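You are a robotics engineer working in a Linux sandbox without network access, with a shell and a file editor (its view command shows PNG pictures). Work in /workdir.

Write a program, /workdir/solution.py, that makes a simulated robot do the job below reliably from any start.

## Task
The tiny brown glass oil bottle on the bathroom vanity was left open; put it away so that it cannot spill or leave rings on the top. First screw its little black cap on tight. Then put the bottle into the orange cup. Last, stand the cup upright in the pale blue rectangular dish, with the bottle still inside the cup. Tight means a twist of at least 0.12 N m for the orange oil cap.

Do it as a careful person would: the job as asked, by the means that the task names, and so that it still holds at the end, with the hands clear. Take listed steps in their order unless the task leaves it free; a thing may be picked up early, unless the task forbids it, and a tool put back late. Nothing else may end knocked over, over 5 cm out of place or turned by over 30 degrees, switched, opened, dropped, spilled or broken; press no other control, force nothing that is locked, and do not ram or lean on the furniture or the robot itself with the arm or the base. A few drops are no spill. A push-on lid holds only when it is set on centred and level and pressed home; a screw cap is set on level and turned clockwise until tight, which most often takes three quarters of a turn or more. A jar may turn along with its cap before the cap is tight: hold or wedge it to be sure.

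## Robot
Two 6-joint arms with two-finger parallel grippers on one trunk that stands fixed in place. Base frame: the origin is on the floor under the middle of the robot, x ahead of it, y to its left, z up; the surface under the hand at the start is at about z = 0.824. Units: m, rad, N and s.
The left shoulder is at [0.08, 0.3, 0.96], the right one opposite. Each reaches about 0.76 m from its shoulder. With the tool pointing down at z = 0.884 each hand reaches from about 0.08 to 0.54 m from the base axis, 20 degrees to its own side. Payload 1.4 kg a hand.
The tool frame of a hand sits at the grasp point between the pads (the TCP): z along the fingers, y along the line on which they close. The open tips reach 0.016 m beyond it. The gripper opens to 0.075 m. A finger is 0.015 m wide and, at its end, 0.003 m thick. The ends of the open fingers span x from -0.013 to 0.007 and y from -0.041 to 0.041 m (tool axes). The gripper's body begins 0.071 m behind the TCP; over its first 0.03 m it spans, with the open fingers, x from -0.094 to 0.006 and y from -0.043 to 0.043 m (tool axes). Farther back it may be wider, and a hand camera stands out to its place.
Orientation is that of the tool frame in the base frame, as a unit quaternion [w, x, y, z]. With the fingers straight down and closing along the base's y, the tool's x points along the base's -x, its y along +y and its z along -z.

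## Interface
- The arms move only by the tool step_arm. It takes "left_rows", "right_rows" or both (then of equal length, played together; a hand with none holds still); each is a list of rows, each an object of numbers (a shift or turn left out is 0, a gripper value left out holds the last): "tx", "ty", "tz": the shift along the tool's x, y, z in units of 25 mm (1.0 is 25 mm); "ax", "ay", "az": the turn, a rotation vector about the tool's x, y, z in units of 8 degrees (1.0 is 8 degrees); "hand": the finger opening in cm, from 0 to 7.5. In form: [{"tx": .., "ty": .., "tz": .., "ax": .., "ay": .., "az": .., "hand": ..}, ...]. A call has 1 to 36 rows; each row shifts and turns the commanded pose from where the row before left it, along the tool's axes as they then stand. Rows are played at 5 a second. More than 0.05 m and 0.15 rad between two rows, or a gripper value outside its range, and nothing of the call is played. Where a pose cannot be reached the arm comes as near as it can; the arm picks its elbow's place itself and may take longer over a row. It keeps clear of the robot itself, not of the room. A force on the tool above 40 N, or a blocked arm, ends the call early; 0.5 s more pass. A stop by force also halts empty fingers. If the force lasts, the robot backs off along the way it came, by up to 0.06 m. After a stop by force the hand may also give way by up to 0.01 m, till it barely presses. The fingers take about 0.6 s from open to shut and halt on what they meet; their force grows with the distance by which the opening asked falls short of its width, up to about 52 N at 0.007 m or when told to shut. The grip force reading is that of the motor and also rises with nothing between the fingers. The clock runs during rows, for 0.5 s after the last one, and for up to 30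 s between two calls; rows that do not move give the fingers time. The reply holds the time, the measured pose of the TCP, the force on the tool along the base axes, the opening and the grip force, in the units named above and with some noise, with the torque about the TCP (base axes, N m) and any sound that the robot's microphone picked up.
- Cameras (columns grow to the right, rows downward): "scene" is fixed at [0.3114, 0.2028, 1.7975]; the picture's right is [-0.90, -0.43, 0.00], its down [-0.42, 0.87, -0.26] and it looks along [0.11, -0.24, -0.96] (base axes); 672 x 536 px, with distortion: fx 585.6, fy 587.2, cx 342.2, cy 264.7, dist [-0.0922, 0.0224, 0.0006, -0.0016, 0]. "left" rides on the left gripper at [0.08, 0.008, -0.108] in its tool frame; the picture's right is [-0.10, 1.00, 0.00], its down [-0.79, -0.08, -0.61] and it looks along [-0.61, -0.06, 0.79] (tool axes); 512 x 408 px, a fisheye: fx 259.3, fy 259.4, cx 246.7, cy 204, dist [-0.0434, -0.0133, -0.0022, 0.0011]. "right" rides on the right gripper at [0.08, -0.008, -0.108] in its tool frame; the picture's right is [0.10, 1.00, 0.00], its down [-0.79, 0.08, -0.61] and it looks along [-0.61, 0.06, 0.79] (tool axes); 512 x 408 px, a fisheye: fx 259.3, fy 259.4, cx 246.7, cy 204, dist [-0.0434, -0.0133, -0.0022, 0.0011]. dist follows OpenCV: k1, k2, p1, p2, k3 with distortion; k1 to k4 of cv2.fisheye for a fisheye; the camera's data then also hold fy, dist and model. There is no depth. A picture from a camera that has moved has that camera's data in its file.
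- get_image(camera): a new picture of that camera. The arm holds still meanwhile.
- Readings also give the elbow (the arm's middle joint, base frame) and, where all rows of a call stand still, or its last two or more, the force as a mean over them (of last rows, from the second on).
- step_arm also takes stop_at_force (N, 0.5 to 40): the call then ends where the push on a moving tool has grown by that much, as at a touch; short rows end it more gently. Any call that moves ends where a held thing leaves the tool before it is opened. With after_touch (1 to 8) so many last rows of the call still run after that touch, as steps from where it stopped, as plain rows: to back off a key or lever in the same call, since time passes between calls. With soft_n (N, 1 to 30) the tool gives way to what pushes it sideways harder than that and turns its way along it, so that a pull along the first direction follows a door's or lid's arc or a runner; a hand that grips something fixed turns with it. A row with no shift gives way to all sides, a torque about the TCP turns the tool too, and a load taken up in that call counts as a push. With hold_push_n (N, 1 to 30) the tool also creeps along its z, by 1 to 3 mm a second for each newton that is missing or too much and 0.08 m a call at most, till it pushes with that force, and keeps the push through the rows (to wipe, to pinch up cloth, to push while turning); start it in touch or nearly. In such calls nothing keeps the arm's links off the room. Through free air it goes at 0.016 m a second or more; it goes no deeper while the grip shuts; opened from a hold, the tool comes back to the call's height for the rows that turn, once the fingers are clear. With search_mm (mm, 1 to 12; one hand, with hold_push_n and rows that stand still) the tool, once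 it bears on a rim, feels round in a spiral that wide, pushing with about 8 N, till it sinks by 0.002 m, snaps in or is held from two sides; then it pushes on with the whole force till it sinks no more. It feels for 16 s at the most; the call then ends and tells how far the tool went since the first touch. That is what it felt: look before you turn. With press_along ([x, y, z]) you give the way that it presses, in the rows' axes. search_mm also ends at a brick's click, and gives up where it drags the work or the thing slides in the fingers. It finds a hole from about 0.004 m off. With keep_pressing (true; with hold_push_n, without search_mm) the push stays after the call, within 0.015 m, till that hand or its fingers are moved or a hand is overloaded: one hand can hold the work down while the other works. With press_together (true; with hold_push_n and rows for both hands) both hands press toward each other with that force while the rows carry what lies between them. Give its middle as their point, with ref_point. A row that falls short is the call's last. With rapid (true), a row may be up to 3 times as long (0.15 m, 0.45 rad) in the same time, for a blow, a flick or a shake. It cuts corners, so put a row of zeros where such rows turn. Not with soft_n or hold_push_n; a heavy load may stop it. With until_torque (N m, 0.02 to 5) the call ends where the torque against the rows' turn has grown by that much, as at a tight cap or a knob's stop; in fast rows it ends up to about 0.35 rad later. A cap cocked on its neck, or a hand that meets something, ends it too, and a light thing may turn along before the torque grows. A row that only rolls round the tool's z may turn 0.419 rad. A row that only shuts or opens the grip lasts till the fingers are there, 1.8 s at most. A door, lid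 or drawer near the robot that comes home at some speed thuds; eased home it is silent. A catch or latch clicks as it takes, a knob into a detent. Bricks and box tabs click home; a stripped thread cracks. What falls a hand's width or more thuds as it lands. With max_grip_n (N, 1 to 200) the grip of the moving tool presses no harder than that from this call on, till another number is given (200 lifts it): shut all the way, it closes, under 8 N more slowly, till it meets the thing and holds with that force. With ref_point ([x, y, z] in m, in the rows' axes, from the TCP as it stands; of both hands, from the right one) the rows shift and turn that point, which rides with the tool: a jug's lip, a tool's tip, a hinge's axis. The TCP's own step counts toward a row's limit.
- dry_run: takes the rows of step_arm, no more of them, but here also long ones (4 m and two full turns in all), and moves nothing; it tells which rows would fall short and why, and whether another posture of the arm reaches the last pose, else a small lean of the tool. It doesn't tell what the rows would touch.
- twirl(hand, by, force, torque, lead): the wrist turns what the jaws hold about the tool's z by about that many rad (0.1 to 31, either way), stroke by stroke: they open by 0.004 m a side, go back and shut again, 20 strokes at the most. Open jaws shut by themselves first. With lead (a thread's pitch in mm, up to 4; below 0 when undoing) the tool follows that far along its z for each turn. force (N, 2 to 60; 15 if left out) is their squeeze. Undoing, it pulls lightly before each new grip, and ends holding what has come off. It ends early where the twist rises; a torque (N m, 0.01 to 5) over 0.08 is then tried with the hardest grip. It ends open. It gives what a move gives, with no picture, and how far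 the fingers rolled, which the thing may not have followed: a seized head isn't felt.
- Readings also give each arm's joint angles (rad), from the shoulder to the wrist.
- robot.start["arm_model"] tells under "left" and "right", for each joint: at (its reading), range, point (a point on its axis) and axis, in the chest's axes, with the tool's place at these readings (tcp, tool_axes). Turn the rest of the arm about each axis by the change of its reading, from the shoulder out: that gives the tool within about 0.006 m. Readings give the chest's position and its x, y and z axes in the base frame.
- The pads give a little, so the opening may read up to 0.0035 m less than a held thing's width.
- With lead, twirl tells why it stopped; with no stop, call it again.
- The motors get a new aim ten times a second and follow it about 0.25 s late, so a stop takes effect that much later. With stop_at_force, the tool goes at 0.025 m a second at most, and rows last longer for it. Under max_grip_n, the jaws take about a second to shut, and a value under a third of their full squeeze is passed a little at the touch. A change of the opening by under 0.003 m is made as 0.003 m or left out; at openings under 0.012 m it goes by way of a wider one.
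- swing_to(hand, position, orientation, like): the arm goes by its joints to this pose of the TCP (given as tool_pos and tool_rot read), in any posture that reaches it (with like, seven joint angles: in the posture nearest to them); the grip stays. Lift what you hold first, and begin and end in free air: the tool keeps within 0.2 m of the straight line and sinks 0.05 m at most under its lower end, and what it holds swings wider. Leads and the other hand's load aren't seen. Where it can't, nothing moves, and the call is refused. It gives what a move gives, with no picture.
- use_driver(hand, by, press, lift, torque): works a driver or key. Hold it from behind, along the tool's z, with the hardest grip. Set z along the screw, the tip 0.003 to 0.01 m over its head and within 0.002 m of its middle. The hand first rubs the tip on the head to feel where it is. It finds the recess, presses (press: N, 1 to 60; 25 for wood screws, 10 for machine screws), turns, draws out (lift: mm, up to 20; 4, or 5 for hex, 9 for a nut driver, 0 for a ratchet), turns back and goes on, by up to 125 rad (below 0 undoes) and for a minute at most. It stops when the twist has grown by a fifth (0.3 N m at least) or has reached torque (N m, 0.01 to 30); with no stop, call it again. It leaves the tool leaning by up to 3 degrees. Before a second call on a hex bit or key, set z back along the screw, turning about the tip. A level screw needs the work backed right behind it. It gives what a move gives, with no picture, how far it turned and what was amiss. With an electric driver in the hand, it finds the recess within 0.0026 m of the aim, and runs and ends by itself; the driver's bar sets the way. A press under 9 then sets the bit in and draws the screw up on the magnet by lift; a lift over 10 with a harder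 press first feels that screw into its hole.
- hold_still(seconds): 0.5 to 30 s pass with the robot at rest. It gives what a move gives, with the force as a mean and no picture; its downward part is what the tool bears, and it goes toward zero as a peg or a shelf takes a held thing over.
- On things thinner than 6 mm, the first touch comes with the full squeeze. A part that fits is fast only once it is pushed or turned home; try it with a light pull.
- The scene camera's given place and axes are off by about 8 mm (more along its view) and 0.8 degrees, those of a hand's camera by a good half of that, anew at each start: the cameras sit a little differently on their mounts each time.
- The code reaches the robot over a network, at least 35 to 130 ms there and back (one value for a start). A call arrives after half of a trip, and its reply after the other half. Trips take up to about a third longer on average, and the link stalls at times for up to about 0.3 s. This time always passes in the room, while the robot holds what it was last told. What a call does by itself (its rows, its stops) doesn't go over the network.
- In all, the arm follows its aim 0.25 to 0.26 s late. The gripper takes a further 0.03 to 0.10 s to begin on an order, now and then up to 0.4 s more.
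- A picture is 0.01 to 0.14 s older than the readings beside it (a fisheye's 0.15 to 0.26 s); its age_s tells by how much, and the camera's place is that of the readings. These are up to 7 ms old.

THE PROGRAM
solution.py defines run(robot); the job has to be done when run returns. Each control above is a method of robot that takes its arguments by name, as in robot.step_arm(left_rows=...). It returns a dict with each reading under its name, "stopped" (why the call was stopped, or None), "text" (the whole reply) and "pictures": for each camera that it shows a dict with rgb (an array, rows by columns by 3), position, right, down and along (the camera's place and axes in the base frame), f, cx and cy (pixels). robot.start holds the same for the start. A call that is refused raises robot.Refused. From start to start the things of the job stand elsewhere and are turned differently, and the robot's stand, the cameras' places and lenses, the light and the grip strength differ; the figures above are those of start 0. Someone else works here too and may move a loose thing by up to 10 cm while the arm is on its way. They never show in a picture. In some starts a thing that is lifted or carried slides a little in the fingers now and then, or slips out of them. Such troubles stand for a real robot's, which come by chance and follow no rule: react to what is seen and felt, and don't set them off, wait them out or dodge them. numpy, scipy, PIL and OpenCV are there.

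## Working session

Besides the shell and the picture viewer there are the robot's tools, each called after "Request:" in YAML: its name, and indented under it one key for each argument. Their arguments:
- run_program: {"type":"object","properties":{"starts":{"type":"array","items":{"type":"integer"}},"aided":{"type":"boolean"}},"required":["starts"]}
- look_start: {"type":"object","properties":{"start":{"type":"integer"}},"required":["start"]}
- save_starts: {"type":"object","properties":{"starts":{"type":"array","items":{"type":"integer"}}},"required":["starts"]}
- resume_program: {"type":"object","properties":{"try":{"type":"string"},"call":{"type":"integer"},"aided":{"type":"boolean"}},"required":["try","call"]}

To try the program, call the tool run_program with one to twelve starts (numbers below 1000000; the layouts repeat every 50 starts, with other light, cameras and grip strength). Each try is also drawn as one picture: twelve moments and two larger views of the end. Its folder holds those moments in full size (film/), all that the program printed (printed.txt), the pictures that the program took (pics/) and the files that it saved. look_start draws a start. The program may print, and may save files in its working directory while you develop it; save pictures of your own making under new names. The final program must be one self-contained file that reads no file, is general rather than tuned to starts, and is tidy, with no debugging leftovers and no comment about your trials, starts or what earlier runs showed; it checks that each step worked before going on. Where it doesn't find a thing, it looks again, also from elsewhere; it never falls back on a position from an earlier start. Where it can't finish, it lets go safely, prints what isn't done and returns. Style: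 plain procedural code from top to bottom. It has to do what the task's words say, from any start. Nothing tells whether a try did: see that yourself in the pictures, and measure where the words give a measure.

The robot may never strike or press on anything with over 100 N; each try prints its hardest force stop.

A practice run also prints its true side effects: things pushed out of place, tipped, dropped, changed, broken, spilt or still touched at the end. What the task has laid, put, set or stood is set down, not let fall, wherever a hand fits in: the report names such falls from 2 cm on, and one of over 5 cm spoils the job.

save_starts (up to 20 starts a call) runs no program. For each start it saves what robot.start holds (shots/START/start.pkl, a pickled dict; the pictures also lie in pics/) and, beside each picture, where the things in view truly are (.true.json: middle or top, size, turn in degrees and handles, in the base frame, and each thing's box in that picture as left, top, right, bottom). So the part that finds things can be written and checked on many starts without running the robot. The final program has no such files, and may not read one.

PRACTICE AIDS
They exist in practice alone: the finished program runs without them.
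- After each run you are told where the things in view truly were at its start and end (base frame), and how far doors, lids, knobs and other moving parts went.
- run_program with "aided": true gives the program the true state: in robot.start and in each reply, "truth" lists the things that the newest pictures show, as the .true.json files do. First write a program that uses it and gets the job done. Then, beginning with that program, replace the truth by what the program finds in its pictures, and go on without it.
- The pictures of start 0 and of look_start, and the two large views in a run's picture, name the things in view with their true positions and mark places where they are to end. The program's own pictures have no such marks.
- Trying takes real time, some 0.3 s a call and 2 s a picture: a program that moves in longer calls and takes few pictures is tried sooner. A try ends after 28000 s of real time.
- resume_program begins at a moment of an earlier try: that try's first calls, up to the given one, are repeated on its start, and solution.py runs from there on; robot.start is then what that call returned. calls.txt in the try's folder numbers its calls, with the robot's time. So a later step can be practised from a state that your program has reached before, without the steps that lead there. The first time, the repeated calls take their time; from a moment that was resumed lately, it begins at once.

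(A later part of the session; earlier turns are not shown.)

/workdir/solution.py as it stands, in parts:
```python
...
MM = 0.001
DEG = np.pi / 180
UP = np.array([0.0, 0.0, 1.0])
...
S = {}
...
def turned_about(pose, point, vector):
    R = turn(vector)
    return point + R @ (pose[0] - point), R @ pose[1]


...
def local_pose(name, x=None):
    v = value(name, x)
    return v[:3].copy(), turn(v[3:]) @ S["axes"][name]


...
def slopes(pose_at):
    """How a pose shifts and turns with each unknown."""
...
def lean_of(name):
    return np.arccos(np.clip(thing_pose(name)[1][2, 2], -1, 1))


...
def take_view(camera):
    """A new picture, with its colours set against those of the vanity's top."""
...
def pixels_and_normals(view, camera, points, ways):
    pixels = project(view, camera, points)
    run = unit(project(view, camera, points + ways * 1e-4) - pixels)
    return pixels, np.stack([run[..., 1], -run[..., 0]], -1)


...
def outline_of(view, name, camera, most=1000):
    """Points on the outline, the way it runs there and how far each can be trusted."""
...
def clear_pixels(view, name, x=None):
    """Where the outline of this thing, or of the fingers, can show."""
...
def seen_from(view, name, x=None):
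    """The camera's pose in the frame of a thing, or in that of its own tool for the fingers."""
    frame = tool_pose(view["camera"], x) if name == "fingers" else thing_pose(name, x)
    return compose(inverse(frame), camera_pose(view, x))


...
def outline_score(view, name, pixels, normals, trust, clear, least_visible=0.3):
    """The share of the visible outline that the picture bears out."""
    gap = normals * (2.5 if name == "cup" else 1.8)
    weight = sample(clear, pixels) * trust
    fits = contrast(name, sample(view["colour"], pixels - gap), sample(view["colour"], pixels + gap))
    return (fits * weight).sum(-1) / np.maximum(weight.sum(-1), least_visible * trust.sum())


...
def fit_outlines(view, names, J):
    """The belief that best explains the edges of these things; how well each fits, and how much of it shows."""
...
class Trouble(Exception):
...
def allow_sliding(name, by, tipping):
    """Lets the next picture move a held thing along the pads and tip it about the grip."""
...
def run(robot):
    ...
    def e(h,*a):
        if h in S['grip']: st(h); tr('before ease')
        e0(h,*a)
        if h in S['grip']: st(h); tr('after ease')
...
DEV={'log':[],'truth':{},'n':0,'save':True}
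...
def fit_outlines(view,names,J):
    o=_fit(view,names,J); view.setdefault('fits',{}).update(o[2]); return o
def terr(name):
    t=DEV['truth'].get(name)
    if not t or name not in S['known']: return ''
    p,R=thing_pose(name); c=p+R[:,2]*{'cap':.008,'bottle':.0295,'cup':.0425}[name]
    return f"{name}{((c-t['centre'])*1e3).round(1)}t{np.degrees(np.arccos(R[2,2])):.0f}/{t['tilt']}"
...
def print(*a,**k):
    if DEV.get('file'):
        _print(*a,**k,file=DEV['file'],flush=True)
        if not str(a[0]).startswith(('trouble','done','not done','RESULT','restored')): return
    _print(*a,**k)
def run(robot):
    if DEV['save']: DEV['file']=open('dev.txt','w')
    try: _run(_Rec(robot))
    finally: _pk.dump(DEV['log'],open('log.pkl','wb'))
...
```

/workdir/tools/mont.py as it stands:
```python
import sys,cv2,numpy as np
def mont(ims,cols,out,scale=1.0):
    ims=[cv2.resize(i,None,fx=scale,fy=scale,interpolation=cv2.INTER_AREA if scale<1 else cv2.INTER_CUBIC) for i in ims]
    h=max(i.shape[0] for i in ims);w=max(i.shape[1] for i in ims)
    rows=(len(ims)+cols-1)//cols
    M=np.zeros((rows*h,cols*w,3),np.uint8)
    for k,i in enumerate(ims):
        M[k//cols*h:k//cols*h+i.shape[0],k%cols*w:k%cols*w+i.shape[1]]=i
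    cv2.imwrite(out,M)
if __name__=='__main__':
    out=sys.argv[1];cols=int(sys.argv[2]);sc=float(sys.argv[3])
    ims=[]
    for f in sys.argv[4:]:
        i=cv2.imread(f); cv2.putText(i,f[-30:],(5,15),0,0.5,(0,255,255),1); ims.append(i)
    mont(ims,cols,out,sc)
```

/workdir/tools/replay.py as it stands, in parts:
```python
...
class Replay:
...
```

```bash
cd /workdir; cat src/e_job.py src/f_cap.py
```

```text
# ---------------------------------------------------------------- taking and setting down
# A grip: its height on the thing, its depth beyond the TCP, the opening before it, the width it should meet,
# its force, and the heights between which the thing stands out of the fingers.

GRIPS = {
    "cap": {"thing": "cap", "height": 14 * MM, "depth": 8 * MM, "open": 0.034, "width": 0.0182, "force": 35,
            "bare": (-1, 2 * MM)},
    "waist": {"thing": "bottle", "height": 27 * MM, "depth": 5 * MM, "open": 0.054, "width": 0.027, "force": 35,
              "bare": (44 * MM, 1)},
    "body": {"thing": "bottle", "height": 19 * MM, "depth": 7 * MM, "open": 0.05, "width": 0.027, "force": 50,
             "bare": (44 * MM, 1)},
    "top": {"thing": "bottle", "height": 64 * MM, "depth": 8 * MM, "open": 0.03, "width": 0.0182, "force": 42,
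            "bare": (-1, 48 * MM)},
    "swivel": {"thing": "bottle", "height": 60 * MM, "depth": 9 * MM, "open": 0.04, "width": 0.0182, "force": 2,
               "bare": (-1, 48 * MM)},
    "cup": {"thing": "cup", "height": 68 * MM, "depth": 2 * MM, "open": 0.075, "width": 0.064, "force": 12},
}
CAP_TILTS = (30, 35, 40, 45, 50, 55)
WAIST_TILTS = (40, 30, 50, 20)
TOP_TILTS = (25, 30, 35, 40, 45, 50)
CUP_TILTS = (45, 50, 55, 60, 40, 65, 30)
LOW = 0.012


def grip_pose(grip, place, azimuth, tilt):
    return tool_at(place + UP * grip["height"], leaning(azimuth, tilt), grip["depth"])


def place_for(grip):
    """Where a thing is for this grip: one that lies counts as standing under the part that is gripped."""
    return apply(thing_pose(grip["thing"]), UP * grip["height"]) - UP * grip["height"]


def way_in(grip, azimuth):
    """Where the hand looks from before it closes in, and where it stops on the way, from the grip's pose."""
    if grip is GRIPS["cup"]:
        return [UP * 0.03 - heading(azimuth) * 0.06, UP * 0.008 - heading(azimuth) * 0.035]
    return [UP * 0.07, UP * 0.03] if grip["width"] > 0.02 else [UP * 0.05, UP * 0.018]


def room_for(hand, grip, place, azimuth, tilt, offsets=(), ignore=(), partner=None):
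    """The clearance of a grip on a thing at this place, also at these offsets from it; negative if out of reach."""
    poses = [shifted(grip_pose(grip, place, azimuth, tilt), offset) for offset in [0 * UP, *offsets]]
    if not all(reachable(hand, pose) for pose in poses[::-1]):
        return -1.0
    return min(clearances(hand, pose, grip["open"], (grip["thing"], *ignore), partner).min() for pose in poses)


def best_azimuth(hand, grip, place, tilt, lift, taking=True, ignore=()):
    """The best side from which to grip a thing at this place and lift it so far, as merit and azimuth."""
    radial = bearing(place - shoulder(hand))
    best = (-1.0, radial)
    for swing in sorted(np.arange(-60, 61, 10) * DEG, key=abs):
        cost = 0.008 * abs(swing)
        if 0.025 - cost > best[0]:
            offsets = (way_in(grip, radial + swing) if taking else []) + [UP * lift]
            gap = room_for(hand, grip, place, radial + swing, tilt, offsets, ignore)
            if gap > 0.008:
                best = max(best, (min(gap, 0.025) - cost, radial + swing))
    return best


def plan_carry(hands, grip, goal, lift, tilts, ignore=()):
    """The hand, tilt and first azimuth that suit both taking a thing and bringing it down at goal, or None."""
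    plans = []
    for hand in hands:
        for rank, tilt in enumerate(np.array(tilts) * DEG):
            first, azimuth = best_azimuth(hand, grip, place_of(grip["thing"]), tilt, lift)
            second = first if goal is None or first == -1 else best_azimuth(hand, grip, goal, tilt, lift, False, ignore)[0]
            if second > -1:
                plans.append((min(first, second) - 0.001 * rank, hand, tilt, azimuth))
                if min(first, second) > 0.02:
                    break
    return max(plans)[1:] if plans else None


def take_up(hand, grip):
    """The thing now rides with the hand, whose fingers have drawn it to their middle."""
    name = grip["thing"]
    S["loose"].discard(name)
    S["grip"][hand], S["taken_from"][name] = grip, place_of(name)
    hand_over(name, hand)
    loosen(name, [0.7 * MM, 4 * MM, 0.7 * MM, 2 * DEG, 1 * DEG, 2 * DEG])
    foot, axes = local_pose(name)
    J = slopes(lambda x: local_pose(name, x))
    lean = np.cross(axes[:, 2], [0, 1, 0]) @ J[3:]
    learn(np.array([J[1] + grip["height"] * lean, lean]),
          -np.array([foot[1] + grip["height"] * axes[1, 2], axes[1, 2]]), [0.3 * MM, 0.4 * DEG])


def allow_sliding(name, by, tipping):
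    """Lets the next picture move a held thing along the pads and tip it about the grip."""
    s, foot = S["slot"][name], local_pose(name)[0]
    pivot = UP * S["grip"][S["holder"][name]]["depth"]
    ways = np.array([[by, 0, 0, 0, 0, 0], [0, 0, by, 0, 0, 0],
                     np.r_[np.cross([0, 1, 0], foot - pivot), 0, 1, 0] * tipping])
    S["P"][s, s] += ways.T @ ways


def holds(hand, grip):
    return abs(opening(hand) - grip["width"]) < (0.008 if grip is GRIPS["cup"] else 0.003)


def grasp(hand, grip, azimuth, tilt):
    """Closes in on a thing under the eye of the hand's camera and grips it."""
    name = grip["thing"]
    far, near = way_in(grip, azimuth)
    set_fingers(hand, grip["open"])
    travel(hand, shifted(grip_pose(grip, place_for(grip), azimuth, tilt), far))
    seen, moved = look(hand)
    if moved or look("scene")[1]:
        raise Trouble("something has been moved")
    if name not in seen:
        S["known"].discard(name)
        raise Trouble(f"the {name} is not where it was")
    for offset, step in ((near, 0.01), (0 * UP, 0.005)):
        pose = shifted(grip_pose(grip, place_for(grip), azimuth, tilt), offset)
        go(hand, pose, step=step)
        settle(hand, pose, 2 * MM, 2)
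        if look(hand)[1]:
            go(hand, shifted(pose, far - offset), step=0.008)
            raise Trouble("something has been moved")
    settle(hand, grip_pose(grip, place_for(grip), azimuth, tilt), (2.5 if grip is GRIPS["cup"] else 1.3) * MM, 2)
    set_fingers(hand, 0, grip["force"])
    take_up(hand, grip)
    if not holds(hand, grip):
        raise Trouble(f"the fingers did not close on the {name}")


def bringing(name, place, azimuth, axis=UP):
    """The pose of the hand that holds a thing which puts it on this place, along this axis."""
    foot, axes = thing_pose(name)
    pose = turned_about(tool_pose(S["holder"][name]), foot, np.cross(axes[:, 2], axis))
    swing = (azimuth - azimuth_of(pose) + np.pi) % (2 * np.pi) - np.pi
    return shifted(turned_about(pose, foot, axis * swing), place - foot)


def check_load(hand, doubt=1.0):
    """Makes sure that the hand still holds its thing, and sees how that now sits in the fingers."""
    grip = S["grip"][hand]
    if not holds(hand, grip):
        raise Trouble(f"the {grip['thing']} has slipped out")
    if grip is not GRIPS["cap"]:
        allow_sliding(grip["thing"], 3 * MM * doubt, 4 * DEG * doubt)
    return look(hand)


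def pick_up(hands, grip, goal, lift, tilts, ignore=()):
    """Grips a thing in a way that also suits its goal. Gives the hand that has it."""
    plan = plan_carry(hands, grip, goal, lift, tilts, ignore)
    if not plan:
        raise Trouble(f"no hand can take the {grip['thing']} where it has to go")
    hand, tilt, azimuth = plan
    grasp(hand, grip, azimuth, tilt)
    return hand


def raise_to(hand, lift):
    """Lifts what the hand holds straight up, until its foot is so high over the top."""
    missing = TOP + lift - place_of(S["grip"][hand]["thing"])[2]
    if missing > 0.003:
        go(hand, shifted(tool_pose(hand), UP * missing), step=0.008)


def carry(hand, place, lift, ignore=()):
    """Carries what the hand holds, upright and so high over the top, to this place."""
    grip = S["grip"][hand]
    raise_to(hand, lift)
    check_load(hand)
    azimuth = best_azimuth(hand, grip, place, tilt_of(tool_pose(hand)), lift, False, ignore)[1]
    goal = bringing(grip["thing"], np.r_[place[:2], TOP + lift], azimuth)
    travel(hand, goal, goal[0][2] - TOP, step=0.012, swing=0.06)
    check_load(hand, 0.2 if "cup" in ignore else 1.0)


def lower(hand, place):
    """Lowers what the hand holds onto this place until it stands."""
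    name, azimuth = S["grip"][hand]["thing"], azimuth_of(tool_pose(hand))
    go(hand, bringing(name, place + UP * 0.008, azimuth), step=0.006)
    settle(hand, bringing(name, place + UP * 0.006, azimuth), 2 * MM, 2)
    ease(hand, -UP * (place_of(name)[2] - place[2] + 0.003))
    if place_of(name)[2] > place[2] + 0.006:
        raise Trouble(f"the {name} does not come down")


def release(hand, floor=TOP):
    """Opens the fingers on a thing that stands, and draws the hand back."""
    grip, pose = S["grip"].pop(hand), tool_pose(hand)
    place = place_of(grip["thing"])
    set_fingers(hand, grip["open"])
    stand_at(grip["thing"], place, 3 * MM, floor)
    S["loose"].add(grip["thing"])
    go(hand, *[shifted(pose, offset) for offset in way_in(grip, azimuth_of(pose))[::-1]], step=0.008)


def shift_thing(grip, goal, tilts):
    """Stands a thing elsewhere on the top, keeping it just above the top on the way."""
    hand = pick_up(HANDS, grip, goal, LOW, tilts)
    carry(hand, goal, LOW)
    lower(hand, goal)
    release(hand)
    look(hand)
    park(hand)


def front_places(name, depths):
    """Places along the top's front, the nearest to this thing first, and the gap that it would have there."""
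    places = apply(S["vanity"], grid(depths, np.arange(0.05, 0.42, 0.02))).reshape(-1, 3)
    return [(place, gaps_to_things(place[None], [name]).min() - radius(name))
            for place in sorted(places, key=lambda place: flat_distance(place, place_of(name)))]


def move_cup_aside():
    start = place_of("cup")
    places = [(min(gap, 0.065) - 0.1 * flat_distance(place, start), place) for place, gap in front_places("cup", [0.045])
              if flat_distance(place, start) > 0.025]
    shift_thing(GRIPS["cup"], max(places, key=lambda entry: entry[0])[1], CUP_TILTS)


# ---------------------------------------------------------------- capping the bottle
# The right hand holds the bottle low and nearly level, with its camera hanging off the vanity's edge.
# The left hand works above it, from the side.

LEAN = 16 * DEG


def turning_range(place, holder, tilts, first):
    """The longest run of azimuths, clockwise from first, at which the left hand can have the cap on the neck."""
    runs = [[]]
    for azimuth in azimuth_of(holder[0]) + np.arange(first, -136, -7.5) * DEG:
        if all(room_for("left", GRIPS["top"], place, azimuth, tilt, [UP * 0.035], ["cap"], holder) > 0.006 for tilt in tilts):
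            runs[-1].append(azimuth)
        else:
            runs.append([])
    return max(runs, key=len)[:9]


def plan_turning(place, holder, cap_tilt):
    """The azimuths and lean for setting the cap on, and the tilt and azimuths of the strokes that tighten it, or None."""
    for lean in (LEAN, -LEAN) if cap_tilt < 42 * DEG else (-LEAN,):
        setting = turning_range(place, holder, [cap_tilt, cap_tilt + lean], -90)
        if len(setting) > 1:
            for tilt in np.array([20, 25, 30, 40]) * DEG:
                stroke = turning_range(place, holder, [tilt], -45)
                if len(stroke) > 4:
                    return {"setting": setting[:4], "lean": lean, "tilt": tilt, "stroke": stroke}
    return None


def plan_hold(place, cap_tilt, least_room):
    """The azimuth and tilt at which the right hand holds a bottle at this place, and the plan of turning, or None."""
    body = GRIPS["body"]
    for tilts in ((88, 85), (81,)):
        for azimuth in bearing(S["vanity"][1][:, 0]) + np.arange(75, 24, -5) * DEG:
            tilt = next((tilt for tilt in np.array(tilts) * DEG
                         if room_for("right", body, place, azimuth, tilt, way_in(body, azimuth)) > least_room), None)
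            turning = tilt and plan_turning(place, (grip_pose(body, place, azimuth, tilt), body["width"]), cap_tilt)
            if turning:
                return azimuth, tilt, turning
    return None


def place_to_hold(cap_tilt):
    """The nearest place along the front at which the bottle can be held, also if it ends a little off, or None."""
    misses = np.array([[0, 0, 0], [5, 5, 0], [5, -5, 0]]) * MM @ S["vanity"][1].T
    for depth in (0.035, 0.026, 0.02):
        for place, gap in front_places("bottle", [depth]):
            if gap > 0.02 and all(plan_hold(place + miss, cap_tilt, 0.01) for miss in misses):
                return place
    return None


def hold_bottle(cap_tilt):
    """Has the right hand hold the bottle, after bringing that to the front if need be."""
    plan = plan_hold(place_of("bottle"), cap_tilt, 0.009)
    if not plan:
        goal = place_to_hold(cap_tilt)
        if goal is None:
            move_cup_aside()
            raise Trouble("there was no room to hold the bottle")
        shift_thing(GRIPS["waist"], goal, WAIST_TILTS)
        plan = plan_hold(place_of("bottle"), cap_tilt, 0.007)
    if not plan:
        raise Trouble("the bottle cannot be held where it stands")
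    azimuth, tilt, turning = plan
    grasp("right", GRIPS["body"], azimuth, tilt)
    look("right")
    holder = grip_pose(GRIPS["body"], place_of("bottle"), azimuth, tilt), opening("right")
    S["turning"] = plan_turning(place_of("bottle"), holder, cap_tilt) or turning


def cap_from_neck(azimuth):
    """Where the cap's mouth is from the top of the neck: ahead along azimuth, aside and up."""
    return (place_of("cap") - apply(thing_pose("bottle"), UP * NECK_TOP)) @ turn(UP * azimuth)


def over_neck(azimuth, offset, lean=0.0):
    """The left hand's pose that has the cap's mouth at this offset from the top of the neck, leaning so far back."""
    bottle = thing_pose("bottle")
    axis = unit(bottle[1][:, 2] - heading(azimuth) * np.tan(lean))
    return bringing("cap", apply(bottle, UP * NECK_TOP) + turn(UP * azimuth) @ offset, azimuth, axis)


def feel_rim(azimuth, way):
    """Brings the cap over the neck and touches the neck's rim with its edge. Gives the height of that touch."""
    behind = np.array([-5.5 * way, 0, 0])
    travel("left", over_neck(azimuth, behind + UP * 0.035), 0.11, step=0.018)
    check_load("left")
    settle("left", over_neck(azimuth, behind + UP * 0.022), 2 * MM, 2)
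    check_load("left")
    settle("left", over_neck(azimuth, behind + UP * 0.01), 1.5 * MM, 2)
    ease_to("left", over_neck(azimuth, behind), 2.5)
    if cap_from_neck(azimuth)[2] < -7 * MM:
        raise Trouble("the cap does not meet the neck")
    return cap_from_neck(azimuth)[2]


def comes_off(azimuth, rim):
    """Lifts the cap lightly from the neck. If the thread has taken it, it is pressed down again."""
    ease_to("left", over_neck(azimuth, np.r_[cap_from_neck(azimuth)[:2], rim + 0.011]))
    if cap_from_neck(azimuth)[2] > rim + 0.003:
        return True
    ease_to("left", over_neck(azimuth, np.r_[cap_from_neck(azimuth)[:2], rim - 0.003]), 3.0)
    return False


def hook_on(azimuth, lean, aside, rim):
    """Draws the leaning cap over the neck until its low edge catches, and rights it. Tells whether it has dropped on."""
    way, caught = np.sign(lean) * MM, rim - 2.7 * MM
    settle("left", over_neck(azimuth, [-4.5 * way, aside, rim + 0.006], lean), 1.2 * MM, 3)
    for forward in range(-3, 19, 3):
        ease_to("left", over_neck(azimuth, [forward * way, aside, rim - 0.002], lean), 2.0)
        ahead, _, up = cap_from_neck(azimuth)
        if up < caught or ahead / way > 8:
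            break
    for left_over in (lean, lean / 2):
        ease_to("left", over_neck(azimuth, [ahead - 2.5 * way, aside, rim - 0.003], left_over), 3.0)
    if not holds("left", GRIPS["cap"]):
        raise Trouble("the cap has slipped out")
    return rim - 9 * MM < cap_from_neck(azimuth)[2] < caught


def seat_cap(azimuth, lean):
    rim, asides = feel_rim(azimuth, np.sign(lean) * MM), [0, 2 * MM, -2 * MM]
    while comes_off(azimuth, rim):
        if not asides:
            raise Trouble("the cap does not go over the neck")
        if hook_on(azimuth, lean, asides.pop(0), rim):
            break


def twist_cap(angle, limit):
    """Turns the cap clockwise while pressing it down, then opens the fingers. Tells whether the twist rose to limit."""
    start, (foot, axes) = tool_pose("left"), thing_pose("bottle")
    aims = [shifted(as_read("left", turned_about(start, foot, -axes[:, 2] * part)), -UP * 0.003)
            for part in np.linspace(0, angle, 5)[1:]]
    stop = command("left", aims, swing=0.05, until_torque=limit)
    twist = (S["now"]["left_ft_torque"][2] - S["now"]["right_ft_torque"][2]) / 2
    stopped = "torque" in (stop or "") or twist > 0.24
    S["turned"] += 0 if stopped else azimuth_of(start) - azimuth_of(tool_pose("left"))
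    set_fingers("left", GRIPS["top"]["open"])
    return stopped


def put_cap_on():
    locate("cup", "bottle", "cap")
    if not plan_carry(["left"], GRIPS["cap"], None, 0.11, CAP_TILTS):
        move_cup_aside()
        locate("cup", "bottle", "cap")
    plan = plan_carry(["left"], GRIPS["cap"], None, 0.11, CAP_TILTS)
    if not plan:
        raise Trouble("the cap is out of reach")
    _, tilt, azimuth = plan
    hold_bottle(tilt)
    grasp("left", GRIPS["cap"], azimuth, tilt)
    raise_to("left", 0.02)
    check_load("left")
    setting = S["turning"]["setting"]
    seat_cap(setting[0], S["turning"]["lean"])
    S["turned"] = 0.0
    twist_cap(setting[0] - setting[-1], 0.15)
    del S["grip"]["left"]
    S["holder"]["cap"] = None
    S["known"].discard("cap")
    S["shape"]["bottle"] = SHAPES["bottle"][:1] + [SHAPES["cap"][0] + UP * CAP_SEAT]
    S["done"].add("cap on")


def grip_cap():
    """Takes the open left hand round to the start of a stroke and shuts it on the cap."""
    top, tilt, azimuths = GRIPS["top"], S["turning"]["tilt"], S["turning"]["stroke"]
    point, present = apply(thing_pose("bottle"), UP * top["height"]), azimuth_of(tool_pose("left"))
    way = [tool_at(point, leaning(azimuth, tilt), top["depth"]) for azimuth in azimuths[::-1]
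           if azimuth > present - 4 * DEG or azimuth == azimuths[0]]
    go("left", *way, swing=0.14)
    settle("left", way[-1])
    set_fingers("left", 0, top["force"])
    if opening("left") < 0.0135:
        set_fingers("left", top["open"])
        S["done"].discard("cap on")
        S["shape"]["bottle"] = SHAPES["bottle"]
        S["loose"].add("cap")
        raise Trouble("the cap is not on the neck")
    if not (holds("left", top) and holds("right", GRIPS["body"])):
        raise Trouble("the fingers did not close on the cap")


def tighten_cap():
    """Turns the cap stroke by stroke until three strokes in a row meet its stop."""
    top = GRIPS["top"]
    if "right" not in S["grip"]:
        locate("cup", "bottle")
        hold_bottle(30 * DEG)
        set_fingers("left", top["open"])
        pose = grip_pose(top, place_of("bottle"), S["turning"]["stroke"][-1], S["turning"]["tilt"])
        travel("left", shifted(pose, UP * 0.035))
        look("left")
        go("left", grip_pose(top, place_of("bottle"), azimuth_of(pose), tilt_of(pose)), step=0.005)
    stops = 0
    for _ in range(24):
        grip_cap()
        stopped = twist_cap(np.ptp(S["turning"]["stroke"]), 0.25 if stops else 0.15)
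        stops = stops + 1 if stopped and S["turned"] > 120 * DEG else 0
        if stops == 3:
            break
    else:
        raise Trouble("the cap does not run down its thread to the stop")
    S["done"].add("cap tight")
    go("left", shifted(tool_pose("left"), UP * 0.04), step=0.008)
    park("left")
    release("right")
```

```bash
cd /workdir; cat src/g_run.py src/dev.py; cat exp/x9.py exp/resume.py; cat mk.sh; ls runs/023_start79 runs/023_start79/pics
```

```text
# ---------------------------------------------------------------- putting it away

def room_in_cup(pose, width):
    """How near the fingers, at this pose and opening, come to the cup's wall from inside."""
    v = apply(pose, hand_model(round(width / MM))["edges"]) - place_of("cup")
    wall = CUP_MOUTH - 0.066 * np.maximum(height("cup") - v[:, 2], 0)
    return least_gap(np.c_[wall - np.hypot(v[:, 0], v[:, 1]), v[:, 2] - height("cup")])


def place_in_cup(azimuth):
    """The place on the cup's floor that leaves the most room for the fingers that hold the bottle."""
    places = [place_of("cup") + UP * CUP_FLOOR + heading(azimuth) * ahead * MM for ahead in range(9)]
    return max(places, key=lambda place: room_in_cup(bringing("bottle", place, azimuth), GRIPS["top"]["open"]))


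def bottle_shows_in_cup(view):
    """Whether something dark stands within the cup's rim, in a picture from above."""
    rim = place_of("cup") + lathe([(0.8 * CUP_MOUTH / MM, height("cup") / MM)])
    inside = paint(view, camera_pose(view), [rim]) > 0
    level = view["colour"].max(-1)[inside]
    return np.mean(level < 0.55 * np.percentile(level, 75)) > 0.04


def check_cup():
    """Finds the cup and makes sure that the bottle is in it."""
    locate("cup")
    if not any(bottle_shows_in_cup(take_view("scene")) for _ in range(2)):
        S["done"].discard("bottle in cup")
        S["loose"].add("bottle")
        raise Trouble("the bottle is not in the cup")


def swing_in_fingers(name, angle):
    """Believes a held thing to have swung about the line between the pads."""
    pivot = UP * S["grip"][S["holder"][name]]["depth"]
    foot, S["axes"][name] = turned_about(local_pose(name), pivot, [0, angle, 0])
    S["x"][S["slot"][name]] = np.r_[foot, 0, 0, 0]


def stand_bottle_up():
    """Lifts the lying bottle by its cap, so lightly that it swings down between the pads, and stands it on the top."""
    grip, (foot, axes) = GRIPS["swivel"], thing_pose("bottle")
    edge, cap = foot - UP * radius("bottle"), apply((foot, axes), UP * grip["height"])
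    arc = [turned_about((cap, axes), edge, np.cross(axes[:, 2], UP) * angle)[0] - cap + UP * 0.004 * angle
           for angle in np.linspace(0, np.pi / 2, 7)[1:]]
    plans = ((hand, azimuth, tilt) for tilt in np.array([25, 35, 15, 45]) * DEG for hand in HANDS
             for azimuth in (bearing(axes[:, 2]), bearing(-axes[:, 2]))
             if room_for(hand, grip, place_for(grip), azimuth, tilt, way_in(grip, azimuth) + arc[1::2]) > 0.005)
    hand, azimuth, tilt = next(plans, (None, 0, 0))
    if not hand:
        raise Trouble("the bottle lies out of reach")
    grasp(hand, grip, azimuth, tilt)
    start = tool_pose(hand)
    go(hand, *[shifted(start, offset) for offset in arc], step=0.006)
    ease(hand, 0 * UP)
    set_fingers(hand, 0, GRIPS["top"]["force"])
    axis = local_pose("bottle")[1][:, 2]
    swing_in_fingers("bottle", np.cross(axis, tool_pose(hand)[1][2])[1] * np.pi / 2)
    return hand


def put_bottle_in_cup():
    locate("cup", "bottle")
    lift = height("cup") + 0.015
    hand = pick_up(HANDS, GRIPS["top"], place_of("cup") + UP * CUP_FLOOR, lift, TOP_TILTS, ["cup"])
    beside = place_of("cup") + unit(place_of("bottle") - place_of("cup")) * 0.08
    if flat_distance(place_of("bottle"), place_of("cup")) > 0.11 and on_ledge(beside):
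        carry(hand, beside, LOW)
    for _ in range(3):
        carry(hand, place_of("cup"), lift, ["cup"])
        look("scene")
        seen, moved = look(hand)
        if "cup" in seen and flat_distance(place_of("bottle"), place_of("cup")) < 0.012:
            break
    else:
        raise Trouble("the cup is not under the bottle")
    azimuth = azimuth_of(tool_pose(hand))
    settle(hand, bringing("bottle", place_of("cup") + UP * (lift - 0.005), azimuth), 2 * MM, 2)
    for level in (0.06, 0.03):
        pose = bringing("bottle", place_in_cup(azimuth) + UP * level, azimuth)
        go(hand, pose, step=0.005)
        settle(hand, pose, 2 * MM, 2)
    lower(hand, place_in_cup(azimuth))
    release(hand, TOP + CUP_FLOOR)
    S["known"].discard("bottle")
    S["loose"].discard("bottle")
    S["done"].add("bottle in cup")


def cup_is_in_dish():
    return np.all(np.abs(apply(inverse(S["dish"]), place_of("cup")))[:2] < DISH[:2] - 0.028)


def put_cup_in_dish():
    cup, lift = GRIPS["cup"], DISH[2] + 0.016
    check_cup()
    if not S["dish"]:
        raise Trouble("the dish is not to be seen")
    if cup_is_in_dish():
        S["done"].add("cup in dish")
        return
    halfway = next(place for place, gap in sorted(front_places("cup", [0.05]), key=lambda entry: flat_distance(entry[0], S["dish"][0]))
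                   if gap > 0.03 and apply(inverse(S["vanity"]), place)[1] > 0.14)
    if not plan_carry(HANDS, cup, S["dish"][0] + UP * DISH_FLOOR, lift, CUP_TILTS):
        shift_thing(cup, halfway, CUP_TILTS)
    hand = pick_up(HANDS, cup, S["dish"][0] + UP * DISH_FLOOR, lift, CUP_TILTS)
    if flat_distance(place_of("cup"), S["dish"][0]) > flat_distance(halfway, S["dish"][0]) + 0.03:
        carry(hand, halfway, LOW)
    for _ in range(3):
        look("scene")
        if flat_distance(place_of("cup"), S["dish"][0]) < 0.015:
            break
        carry(hand, S["dish"][0] + UP * DISH_FLOOR, lift)
    else:
        raise Trouble("the dish is not under the cup")
    lower(hand, S["dish"][0] + UP * DISH_FLOOR)
    release(hand, TOP + DISH_FLOOR)
    check_cup()
    if not cup_is_in_dish():
        raise Trouble("the cup is not in the dish")
    S["done"].add("cup in dish")


# ---------------------------------------------------------------- the job

def put_back(hand):
    """Stands what the hand holds where it came from, or on a free place near there."""
    grip = S["grip"][hand]
    name, home = grip["thing"], S["taken_from"][grip["thing"]]
    if grip is not GRIPS["body"] and np.linalg.norm(place_of(name) - home) > 0.008:
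        places = [home] + sorted((place for place, _ in front_places(name, [0.045])), key=lambda place: flat_distance(place, home))
        home = next((place for place in places if gaps_to_things(place[None], [name]).min() > radius(name) + 0.02), home)
        carry(hand, home, max(LOW, place_of(name)[2] - TOP + 0.01))
        lower(hand, home)
    release(hand)


def let_go(hand):
    """Sets down what the hand holds, and takes the hand out of the way."""
    grip = S["grip"].get(hand)
    if grip:
        come_to_rest(hand)
        if holds(hand, grip):
            put_back(hand)
        else:
            del S["grip"][hand]
            S["holder"][grip["thing"]] = None
            S["known"].discard(grip["thing"])
            S["loose"].add(grip["thing"])
    if tool_pose(hand)[0][2] < TOP + 0.11:
        set_fingers(hand, max(opening(hand), grip["open"] if grip else 0.03))
        command(hand, [shifted(read_pose(hand), UP * 0.05)], step=0.008)
    park(hand)


def clear_hands():
    for hand in HANDS * 2:
        try:
            let_go(hand)
        except (Trouble, S["robot"].Refused) as trouble:
            print("trouble while letting go:", trouble)


STEPS = {"things found": survey, "cap on": put_cap_on, "cap tight": tighten_cap,
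         "bottle in cup": put_bottle_in_cup, "cup in dish": put_cup_in_dish}


def run(robot):
    begin(robot)
    for _ in range(10):
        try:
            for result, step in STEPS.items():
                if result not in S["done"]:
                    step()
            print("done: the capped bottle stands in the cup, and the cup in the dish")
            return
        except (Trouble, robot.Refused) as trouble:
            print("trouble:", trouble)
            clear_hands()
    print("not done:", ", ".join(result for result in STEPS if result not in S["done"]))


# ======== DEV ONLY
import pickle as _pk, time as _time, traceback as _tb
np.set_printoptions(precision=2,suppress=True,linewidth=220)
DEV={'log':[],'truth':{},'n':0,'save':True}
TN={'orange oil cap':'cap','orange oil bottle':'bottle','orange cup':'cup','soap dish':'dish'}
class _Rec:
    def __init__(s,r): s.r=r; s.start=r.start; s.Refused=r.Refused; DEV['log']=[('start',{},r.start)]; DEV['truth']={}; DEV['n']=0; DEV['stops']=0; s.note(r.start)
    def note(s,r):
        for t in r.get('truth',[]) or []:
            if t['name'] in TN: DEV['truth'][TN[t['name']]]=t
    def __getattr__(s,name):
        def f(**k):
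            r=getattr(s.r,name)(**k); s.note(r)
            if 'truth' in r: r=dict(r,truth=[t for t in r['truth'] if t['name'] in TN])
            DEV['log'].append((name,k,r))
            if name!='dry_run':
                ex=[l for l in r.get('text','').split('\n') if not l.startswith(('time','left_','right_','chest','taken','left joints allow','right joints allow'))]
                if r.get('stopped') or ex: print('   !!',len(DEV['log'])-1,name,ex)
            return r
        return f
def overlay(view,sc=2):
    im=cv2.resize(np.asarray(view['rgb'])[...,::-1].copy(),None,fx=sc,fy=sc,interpolation=cv2.INTER_CUBIC)
    for name in (['fingers'] if view['camera'] in HANDS else [])+sorted(S['known']):
        cam=seen_from(view,name); px=project(view,cam,outline_of(view,name,cam)[0]); vis=sample(clear_pixels(view,name),px)
        for u,v in zip(px,vis):
            x,y=((u+.5)*sc-.5).round().astype(int)
            if 0<=x<im.shape[1] and 0<=y<im.shape[0]: im[y,x]=(0,255,0) if v else (255,0,255)
    return im
_fit=fit_outlines
def fit_outlines(view,names,J):
    o=_fit(view,names,J); view.setdefault('fits',{}).update(o[2]); return o
def terr(name):
    t=DEV['truth'].get(name)
    if not t or name not in S['known']: return ''
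    p,R=thing_pose(name); c=p+R[:,2]*{'cap':.008,'bottle':.0295,'cup':.0425}[name]
    return f"{name}{((c-t['centre'])*1e3).round(1)}t{np.degrees(np.arccos(R[2,2])):.0f}/{t['tilt']}"
_study=study
def study(view):
    t=_time.process_time(); o=_study(view); DEV['n']+=1
    print(f" pic{DEV['n']} {view['camera']}",' '.join(f"{k}:{v[0]:.2f}/{v[1]:.2f}"+('' if o.get(k) else '!') for k,v in view.get('fits',{}).items()),'|',' '.join(terr(n) for n in SHAPES),f'{_time.process_time()-t:.1f}s')
    if DEV['save']: cv2.imwrite(f"o{DEV['n']:03d}.jpg",overlay(view),[cv2.IMWRITE_JPEG_QUALITY,92])
    return o
_search=search
def search(view,name,rests,near=None):
    t=_time.process_time(); o=_search(view,name,rests,near); print('   search',view['camera'],name,len(rests),o[1] and (o[1][0]*1e3,o[1][1][:,2]),round(o[0],2),f'{_time.process_time()-t:.1f}s'); return o
def tr(tag=''):
    T=DEV['truth']; print('  T',tag,S['now']['time'],' '.join(f"{n}{[round(v*1e3) for v in T[n]['centre']]}y{T[n]['yaw']:.0f}t{T[n]['tilt']}" for n in('cap','bottle','cup') if n in T))
def st(h,tag=''):
    n=S['now']; print('  ',tag,h,'p',tool_pose(h)[0]*1e3,'lag',difference(S['aim'][h],read_pose(h))*np.r_[[1e3]*3,[57.3]*3],'F',n[h+'_wrist_force'],'T',n[h+'_ft_torque'],'w',n[h+'_width'],n[h+'_finger_force'])
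def _trace(name,after=None):
    f=globals()[name]
    def g(*a,**k):
        show=[(np.round(x,3).tolist() if isinstance(x,(np.ndarray,float)) else [n for n in GRIPS if GRIPS[n] is x][0] if isinstance(x,dict) else x) for x in a]
        print(f"> {name} {show} call {len(DEV['log'])-1} t={S['now']['time']:.0f}")
        o=f(*a,**k)
        if after: after(o,*a)
        return o
    globals()[name]=g
def rel(tag=''):
    az=azimuth_of(tool_pose('left')); F=turn(UP*az); r=cap_from_neck(az); T=DEV['truth']; b=thing_pose('bottle'); c=thing_pose('cap')
    if 'cap' in T and 'bottle' in T: print('  ',tag,'rel',(r*1e3).round(1),'ctr',((apply(c,UP*.008)-apply(b,UP*.0295))@F*1e3).round(1),'TRUE',((np.array(T['cap']['centre'])-T['bottle']['centre'])@F*1e3).round(),T['cap']['tilt'],T['bottle']['tilt'])
    else: print('  ',tag,'rel',(r*1e3).round(1))
_ease=ease
def ease(hand,shift,twist=0*UP):
    _ease(hand,shift,twist)
    if S['holder']['cap']=='left' and S['holder']['bottle'] and np.linalg.norm(cap_from_neck(0))<.03: rel('ease %.1f'%(shift[2]*1e3))
def _tw(o,*a):
    n=S['now']; T=DEV['truth']; print('     twist',o,'turned %.0f'%(S['turned']/DEG),*[f"{k} y{T[k]['yaw']} t{T[k]['tilt']} {T[k]['centre']}" for k in('cap','bottle') if k in T],[r[2]['left_ft_torque'][2] for r in DEV['log'][-2:-1]],[r[2]['right_ft_torque'][2] for r in DEV['log'][-2:-1]])
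for _n in('survey','put_cap_on','tighten_cap','put_bottle_in_cup','put_cup_in_dish','let_go','shift_thing','move_cup_aside','put_back','seat_cap','carry','locate'): _trace(_n)
_trace('grasp',lambda o,h,*a:(st(h),tr())); _trace('lower',lambda o,h,*a:(st(h),tr())); _trace('release',lambda o,*a:tr()); _trace('twist_cap',_tw)
_trace('hold_bottle',lambda o,*a:print('   turning',{k:np.round(np.array(v)/DEG).tolist() for k,v in S['turning'].items()}))
STEPS={k:globals()[f.__name__] for k,f in STEPS.items()}
_run=run
_print=print
def print(*a,**k):
    if DEV.get('file'):
        _print(*a,**k,file=DEV['file'],flush=True)
        if not str(a[0]).startswith(('trouble','done','not done','RESULT','restored')): return
    _print(*a,**k)
def run(robot):
    if DEV['save']: DEV['file']=open('dev.txt','w')
    try: _run(_Rec(robot))
    finally: _pk.dump(DEV['log'],open('log.pkl','wb'))
def x9():
    locate("cup","bottle"); tr('lying')
    global ease,set_fingers
    e0,s0=ease,set_fingers
    def e(h,*a):
        if h in S['grip']: st(h); tr('before ease')
        e0(h,*a)
        if h in S['grip']: st(h); tr('after ease')
    def s(h,w,f=None):
        if f==42:
            take_view(h); take_view('scene'); tr('pics'); e(h,0*UP); s0(h,0,1); tr('1N'); e(h,0*UP)
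        s0(h,w,f); st(h); tr('fingers')
    ease,set_fingers=e,s
    h=stand_bottle_up()
    ease,set_fingers=e0,s0
    take_view(h); allow_sliding('bottle',.002,10*DEG); print(look(h)); tr(); look('scene')
def restore(robot):
    import glob,pickle
    best=None
    for f in glob.glob('/workdir/exp/*.pkl'):
        s,args,call=pickle.load(open(f,'rb'))
        d=sum(np.abs(np.array(s['now'][h+'_joint angles'])-robot.start[h+'_joint angles']).sum() for h in HANDS)
        if best is None or d<best[0]: best=d,f,s,args
    print('restored',best[:2]); S.clear(); S.update(best[2]); S['robot']=robot; S['grip']={h:GRIPS[n] for h,n in S['grip'].items()}
    take_reply(robot.start); return best[3]
#!/bin/sh
cd /workdir; cat src/a_base.py src/b_see.py src/c_move.py src/d_look.py src/e_job.py src/f_cap.py src/g_run.py "$@" src/dev.py > solution.py
runs/023_start79:
calls.txt
dev.txt
film
film.png
log.pkl
o001.jpg
o002.jpg
o003.jpg
o004.jpg
o005.jpg
o006.jpg
o007.jpg
pics
printed.txt
solution.py

runs/023_start79/pics:
237_scene.json
237_scene.png
241_right.json
241_right.png
242_scene.json
242_scene.png
247_right.json
247_right.png
252_right.json
252_right.png
258_right.json
258_right.png
259_scene.json
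259_scene.png
264_right.json
264_right.png
266_right.json
266_right.png
267_scene.json
267_scene.png
```

```bash
cd /workdir; python3 tools/mont.py /tmp/m.png 3 0.6 runs/023_start79/o004.jpg runs/023_start79/o005.jpg runs/023_start79/o006.jpg; cat runs/023_start79/calls.txt | tail -32
```

```text
195 402.2 s step_arm
196 405.7 s step_arm
197 405.8 s get_image
198 411.9 s step_arm
199 416.1 s step_arm
200 416.9 s step_arm
201 417.0 s get_image
202 417.2 s get_image
203 419.0 s step_arm
204 422.4 s step_arm
205 425.8 s step_arm
206 426.6 s step_arm
207 426.8 s get_image
208 428.3 s step_arm
209 431.7 s step_arm
210 435.1 s step_arm
211 435.9 s step_arm
212 436.1 s get_image
213 439.6 s step_arm
214 442.2 s step_arm
215 446.7 s step_arm
216 450.2 s step_arm
217 450.3 s get_image
218 450.4 s get_image
219 453.8 s step_arm
220 455.1 s step_arm
221 458.5 s step_arm
222 459.7 s step_arm
223 459.8 s get_image
224 460.6 s step_arm
225 460.7 s get_image
226 461.2 s get_image
```

View /tmp/m.png

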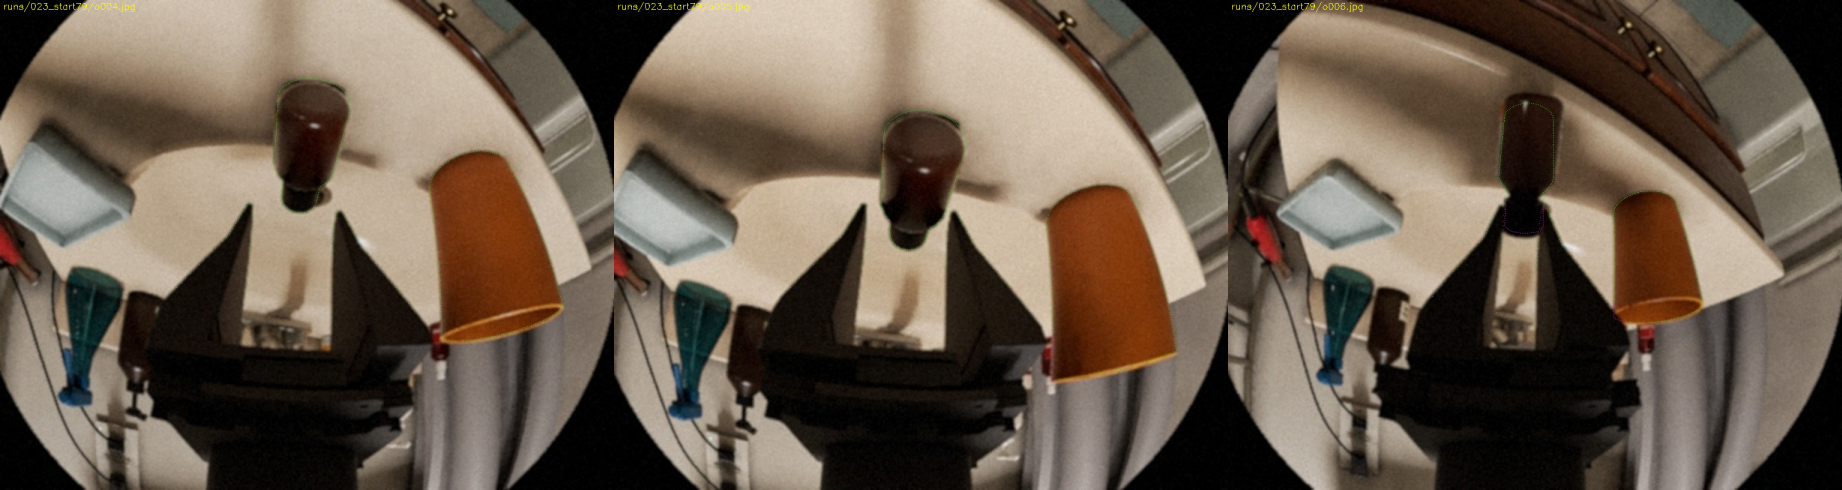

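```bash
cd /workdir; cat tools/replay.py tools/ed.py tools/mock.py; sed -n 112,150p src/b_see.py
```

```text
"""python tools/replay.py RUN [solution.py] : feeds the logged replies of a run to a program (calls must come in the same order)."""
import pickle,sys,os
class Replay:
    class Refused(Exception): pass
    def __init__(s,run): s.log=pickle.load(open(f'/workdir/runs/{run}/log.pkl','rb')); s.start=s.log[0][2]; s.i=0
    def __getattr__(s,name):
        def f(**k):
            s.i+=1
            if s.i>=len(s.log): raise SystemExit('log ended')
            assert s.log[s.i][0]==name,(s.i,name,s.log[s.i][0]); return s.log[s.i][2]
        return f
if __name__=='__main__':
    src=open(sys.argv[2] if len(sys.argv)>2 else f'/workdir/runs/{sys.argv[1]}/solution.py').read()
    os.makedirs('/tmp/rp',exist_ok=True); os.chdir('/tmp/rp'); g={}; exec(src,g); g['run'](Replay(sys.argv[1]))
def sub(f,a,b,n=1):
    f='/workdir/src/'+f; s=open(f).read(); assert s.count(a)==n,(f,a,s.count(a)); open(f,'w').write(s.replace(a,b))
"""python tools/mock.py A B : runs the whole job on layouts A..B with perfect motion and sight; tests planning and code paths."""
exec(open('/workdir/tools/plan0.py').read())
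import traceback
M={}
class Mock(Fake):
    class Refused(Exception): pass
    def step_arm(s,**k):
        hand='left' if 'left_rows' in k else 'right'; r=dict(S['now'],stopped=None,text=''); p=M['cmd'][hand]; M['calls']+=1; M['t']+=.5+.2*len(k[hand+'_rows'])
        for w in k[hand+'_rows']:
            t=np.array([w.get(a,0) for a in('tx','ty','tz')])*.025; a=np.array([w.get(a,0) for a in('ax','ay','az')])*8*DEG
            assert np.linalg.norm(t)<=.05 and np.linalg.norm(a)<=.15
            p=p[0]+p[1]@t,p[1]@turn(a)
            if 'hand' in w:
                wd=w['hand']/100
                if wd==0: wd=M['want']
                r[hand+'_width']=wd
        M['cmd'][hand]=p
        if 'until_torque' in k and S['turned']>350*DEG: r['stopped']='torque'; p=M['cmd'][hand]=read_pose(hand)
        g=S['grip'].get(hand)
        if g:
            foot=compose(tool_pose(hand,None,p),local_pose(g['thing']))[0]; floor=TOP+(.006 if g in(GRIPS['top'],GRIPS['cup']) else 0)
            if g is GRIPS['cap'] and flat_distance(foot,place_of('bottle'))<.03:
                M['n']=M.get('n',0)+(foot[2]<TOP+.06); floor=TOP+(.06 if M['n']<4 else .0545)
            p=shifted(p,UP*max(0,floor-foot[2]))
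        q=solve_joints(hand,p,read_joints(hand))
        if q is None: q=solve_joints(hand,p)
        if q is None: print('   UNREACHABLE',hand); r['text']='out of reach'; M['cmd'][hand]=read_pose(hand); return r
        x,y,z,w=Rotation.from_matrix(p[1]).as_quat(); r[hand+'_tool_pos']=list(p[0]); r[hand+'_tool_rot']=[w,x,y,z]; r[hand+'_joint angles']=list(np.insert(q,2,0))
        return r
def look(camera): M['pics']+=1; return set(S['known']),set()
def bottle_shows_in_cup(v): return True
_grasp=grasp
def grasp(hand,grip,az,tilt):
    M['want']=grip['width']; M['log'].append(f"{hand[0]}:{[n for n in GRIPS if GRIPS[n] is grip][0]}/{tilt/DEG:.0f}"); _grasp(hand,grip,az,tilt); M['want']=.0182
_passable=passable
def passable(hand,path,care):
    o=_passable(hand,path,care)
    if o and hand in S['grip']: M['log'].append(f"[{max(p[0][2] for p in path)*1e3-path[-1][0][2]*1e3:.0f}{'v' if any(flat_distance(p[0],parked(hand)[0])<.001 for p in path) else ''}]")
    if o and care<1: M['log'].append(f"({hand[0]} care {care})")
    return o
def survey():
    for h in HANDS: go(h,parked(h))
    S['done'].add('things found')
STEPS['things found']=survey
_begin=begin
for k in range(int(sys.argv[1]),int(sys.argv[2])):
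    begin=_begin; r=setup(k); r.__class__=Mock; begin=lambda r:None; t=time.time()
    for h in HANDS: S['x'][S['slot']['sag',h]]=0
    M.clear(); M.update(cmd={h:read_pose(h) for h in HANDS},calls=0,t=0,pics=0,log=[])
    try: run(r)
    except Exception: traceback.print_exc()
    print(k,M['calls'],'calls',M['pics'],'pics %.0fs'%M['t'],' '.join(M['log']),f'{time.time()-t:.0f}s',flush=True)
    order = cv2.convexHull((flat * 1000).astype(np.float32), clockwise=False, returnPoints=False)[:, 0]
    order = np.r_[order, order[0]]
    lengths = np.arccos(np.clip((unit(v[order[1:]]) * unit(v[order[:-1]])).sum(1), -1, 1)) + 1e-9
    run = np.r_[0, np.cumsum(lengths)]
    at = np.linspace(0, run[-1], int(np.clip(run[-1] / step, 16, 240)), endpoint=False)
    points = np.stack([np.interp(at, run, corners[order, i]) for i in range(3)], 1)
    return points, unit(np.roll(points, -1, 0) - np.roll(points, 1, 0))


def pixels_and_normals(view, camera, points, ways):
    pixels = project(view, camera, points)
    run = unit(project(view, camera, points + ways * 1e-4) - pixels)
    return pixels, np.stack([run[..., 1], -run[..., 0]], -1)


def shape_outline(view, camera, parts):
    """The outline of a shape in its own frame, in which the camera has this pose."""
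    outlines = [part_outline(part, camera[0], 1.5 / view["f"]) for part in parts]
    if len(parts) > 1:
        polygons = [project(view, camera, points).astype(np.float32) for points, _ in outlines]
        for i, (points, ways) in enumerate(outlines):
            free = [all(cv2.pointPolygonTest(other, (float(u), float(v)), True) < -0.5
                        for j, other in enumerate(polygons) if j != i) for u, v in polygons[i]]
            outlines[i] = points[free], ways[free]
    return np.vstack([o[0] for o in outlines]), np.vstack([o[1] for o in outlines])


def finger_outline(hand):
    points, ways = [], []
    for side in (-1, 1):
        edge = (FINGER_EDGE + [0, opening(hand) / 2, 0]) * [1, side, 1]
        for a, b, n in zip(edge, edge[1:], (8, 10, 3, 2, 14, 14)):
            points += [a + (b - a) * (i + 0.5) / n for i in range(n)]
            ways += [unit(b - a) * side] * n
    return np.array(points), np.array(ways)


def outline_of(view, name, camera, most=1000):
    """Points on the outline, the way it runs there and how far each can be trusted."""
```

```bash
cd /workdir; cat > /tmp/sw.py <<'E'
import pickle,sys,os
sys.path.insert(0,'/workdir/tools')
from replay import Replay
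src=open('/workdir/runs/023_start79/solution.py').read()
os.makedirs('/tmp/rp',exist_ok=True); os.chdir('/tmp/rp'); exec(src)
DEV['save']=False
class Stop(Exception): pass
def swing_in_fingers(n,a): raise Stop(a)
try: run(Replay('023_start79'))
except Stop as e: way=np.sign(e.args[0]); print(e)
view=take_view('right')
x0,P0,ax0=S['x'].copy(),S['P'].copy(),S['axes']['bottle'].copy()
start=local_pose('bottle'); pivot=UP*9*MM
for a in range(0,91,10):
    S['x'],S['P']=x0.copy(),P0.copy()
    foot,S['axes']['bottle']=turned_about(start,pivot,[0,way*a*DEG,0]); S['x'][S['slot']['bottle']]=np.r_[foot,0,0,0]
    allow_sliding('bottle',1.5*MM,5*DEG)
    l0=lean_of('bottle')/DEG
    camera=seen_from(view,'bottle'); p,w,t=outline_of(view,'bottle',camera)
    sc=outline_score(view,'bottle',*pixels_and_normals(view,camera,p,w),t,clear_pixels(view,'bottle'))
    x,P,f=fit_outlines(view,['fingers','bottle'],{n:slopes(lambda x:seen_from(view,n,x)) for n in('fingers','bottle')})
    S['x']=x
    print(a,'%.0f'%l0,'score %.2f'%sc,f,terr('bottle'))
E
python3 /tmp/sw.py 2>&1 | tail -11
```

```text
-1.5706268473875855
0 89 score 0.05 {'fingers': (np.float64(0.8928571417729593), np.float64(0.8235294117647056)), 'bottle': (np.float64(0.34319526573099673), np.float64(0.6341463414634145))} bottle[-16.8  -2.   18.7]t87/49
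10 79 score 0.12 {'fingers': (np.float64(0.8988764034642092), np.float64(0.8725490196078427)), 'bottle': (np.float64(0.1331658289406265), np.float64(0.6492659053833605))} bottle[-16.1  -2.4   6.6]t61/49
20 69 score 0.08 {'fingers': (np.float64(0.8988764034642092), np.float64(0.8725490196078427)), 'bottle': (np.float64(0.5315068484486394), np.float64(0.6134453781512605))} bottle[-13.   -3.7  -1. ]t48/49
30 59 score 0.14 {'fingers': (np.float64(0.8977272716867253), np.float64(0.8627450980392153)), 'bottle': (np.float64(0.6324324313214025), np.float64(0.5692307692307692))} bottle[-8.9 -6.  -2.1]t41/49
40 49 score 0.45 {'fingers': (np.float64(0.8888888878814815), np.float64(0.8823529411764702)), 'bottle': (np.float64(0.9528023579876439), np.float64(0.502967359050445))} bottle[-6.9 -5.7 -2.9]t40/49
50 39 score 0.76 {'fingers': (np.float64(0.8876404484209066), np.float64(0.8725490196078427)), 'bottle': (np.float64(0.9525222530956335), np.float64(0.45417789757412386))} bottle[-5.8 -6.1 -3.6]t37/49
60 29 score 0.67 {'fingers': (np.float64(0.8876404484209066), np.float64(0.8725490196078427)), 'bottle': (np.float64(0.9063444088608172), np.float64(0.4497282608695651))} bottle[-4.8 -6.4 -4.3]t34/49
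70 19 score 0.57 {'fingers': (np.float64(0.8965517230868015), np.float64(0.8529411764705879)), 'bottle': (np.float64(0.7564935050738532), np.float64(0.532871972318339))} bottle[-0.9 -8.  -6.2]t26/49
80 9 score 0.22 {'fingers': (np.float64(0.8988764034642092), np.float64(0.8725490196078427)), 'bottle': (np.float64(0.6939501766122517), np.float64(0.5242537313432835))} bottle[ 2.2 -9.1 -8.9]t16/49
90 1 score 0.13 {'fingers': (np.float64(0.8876404484209066), np.float64(0.8725490196078427)), 'bottle': (np.float64(0.6072727261244298), np.float64(0.5288461538461537))} bottle[  4.8 -10.2 -10.7]t9/49
```

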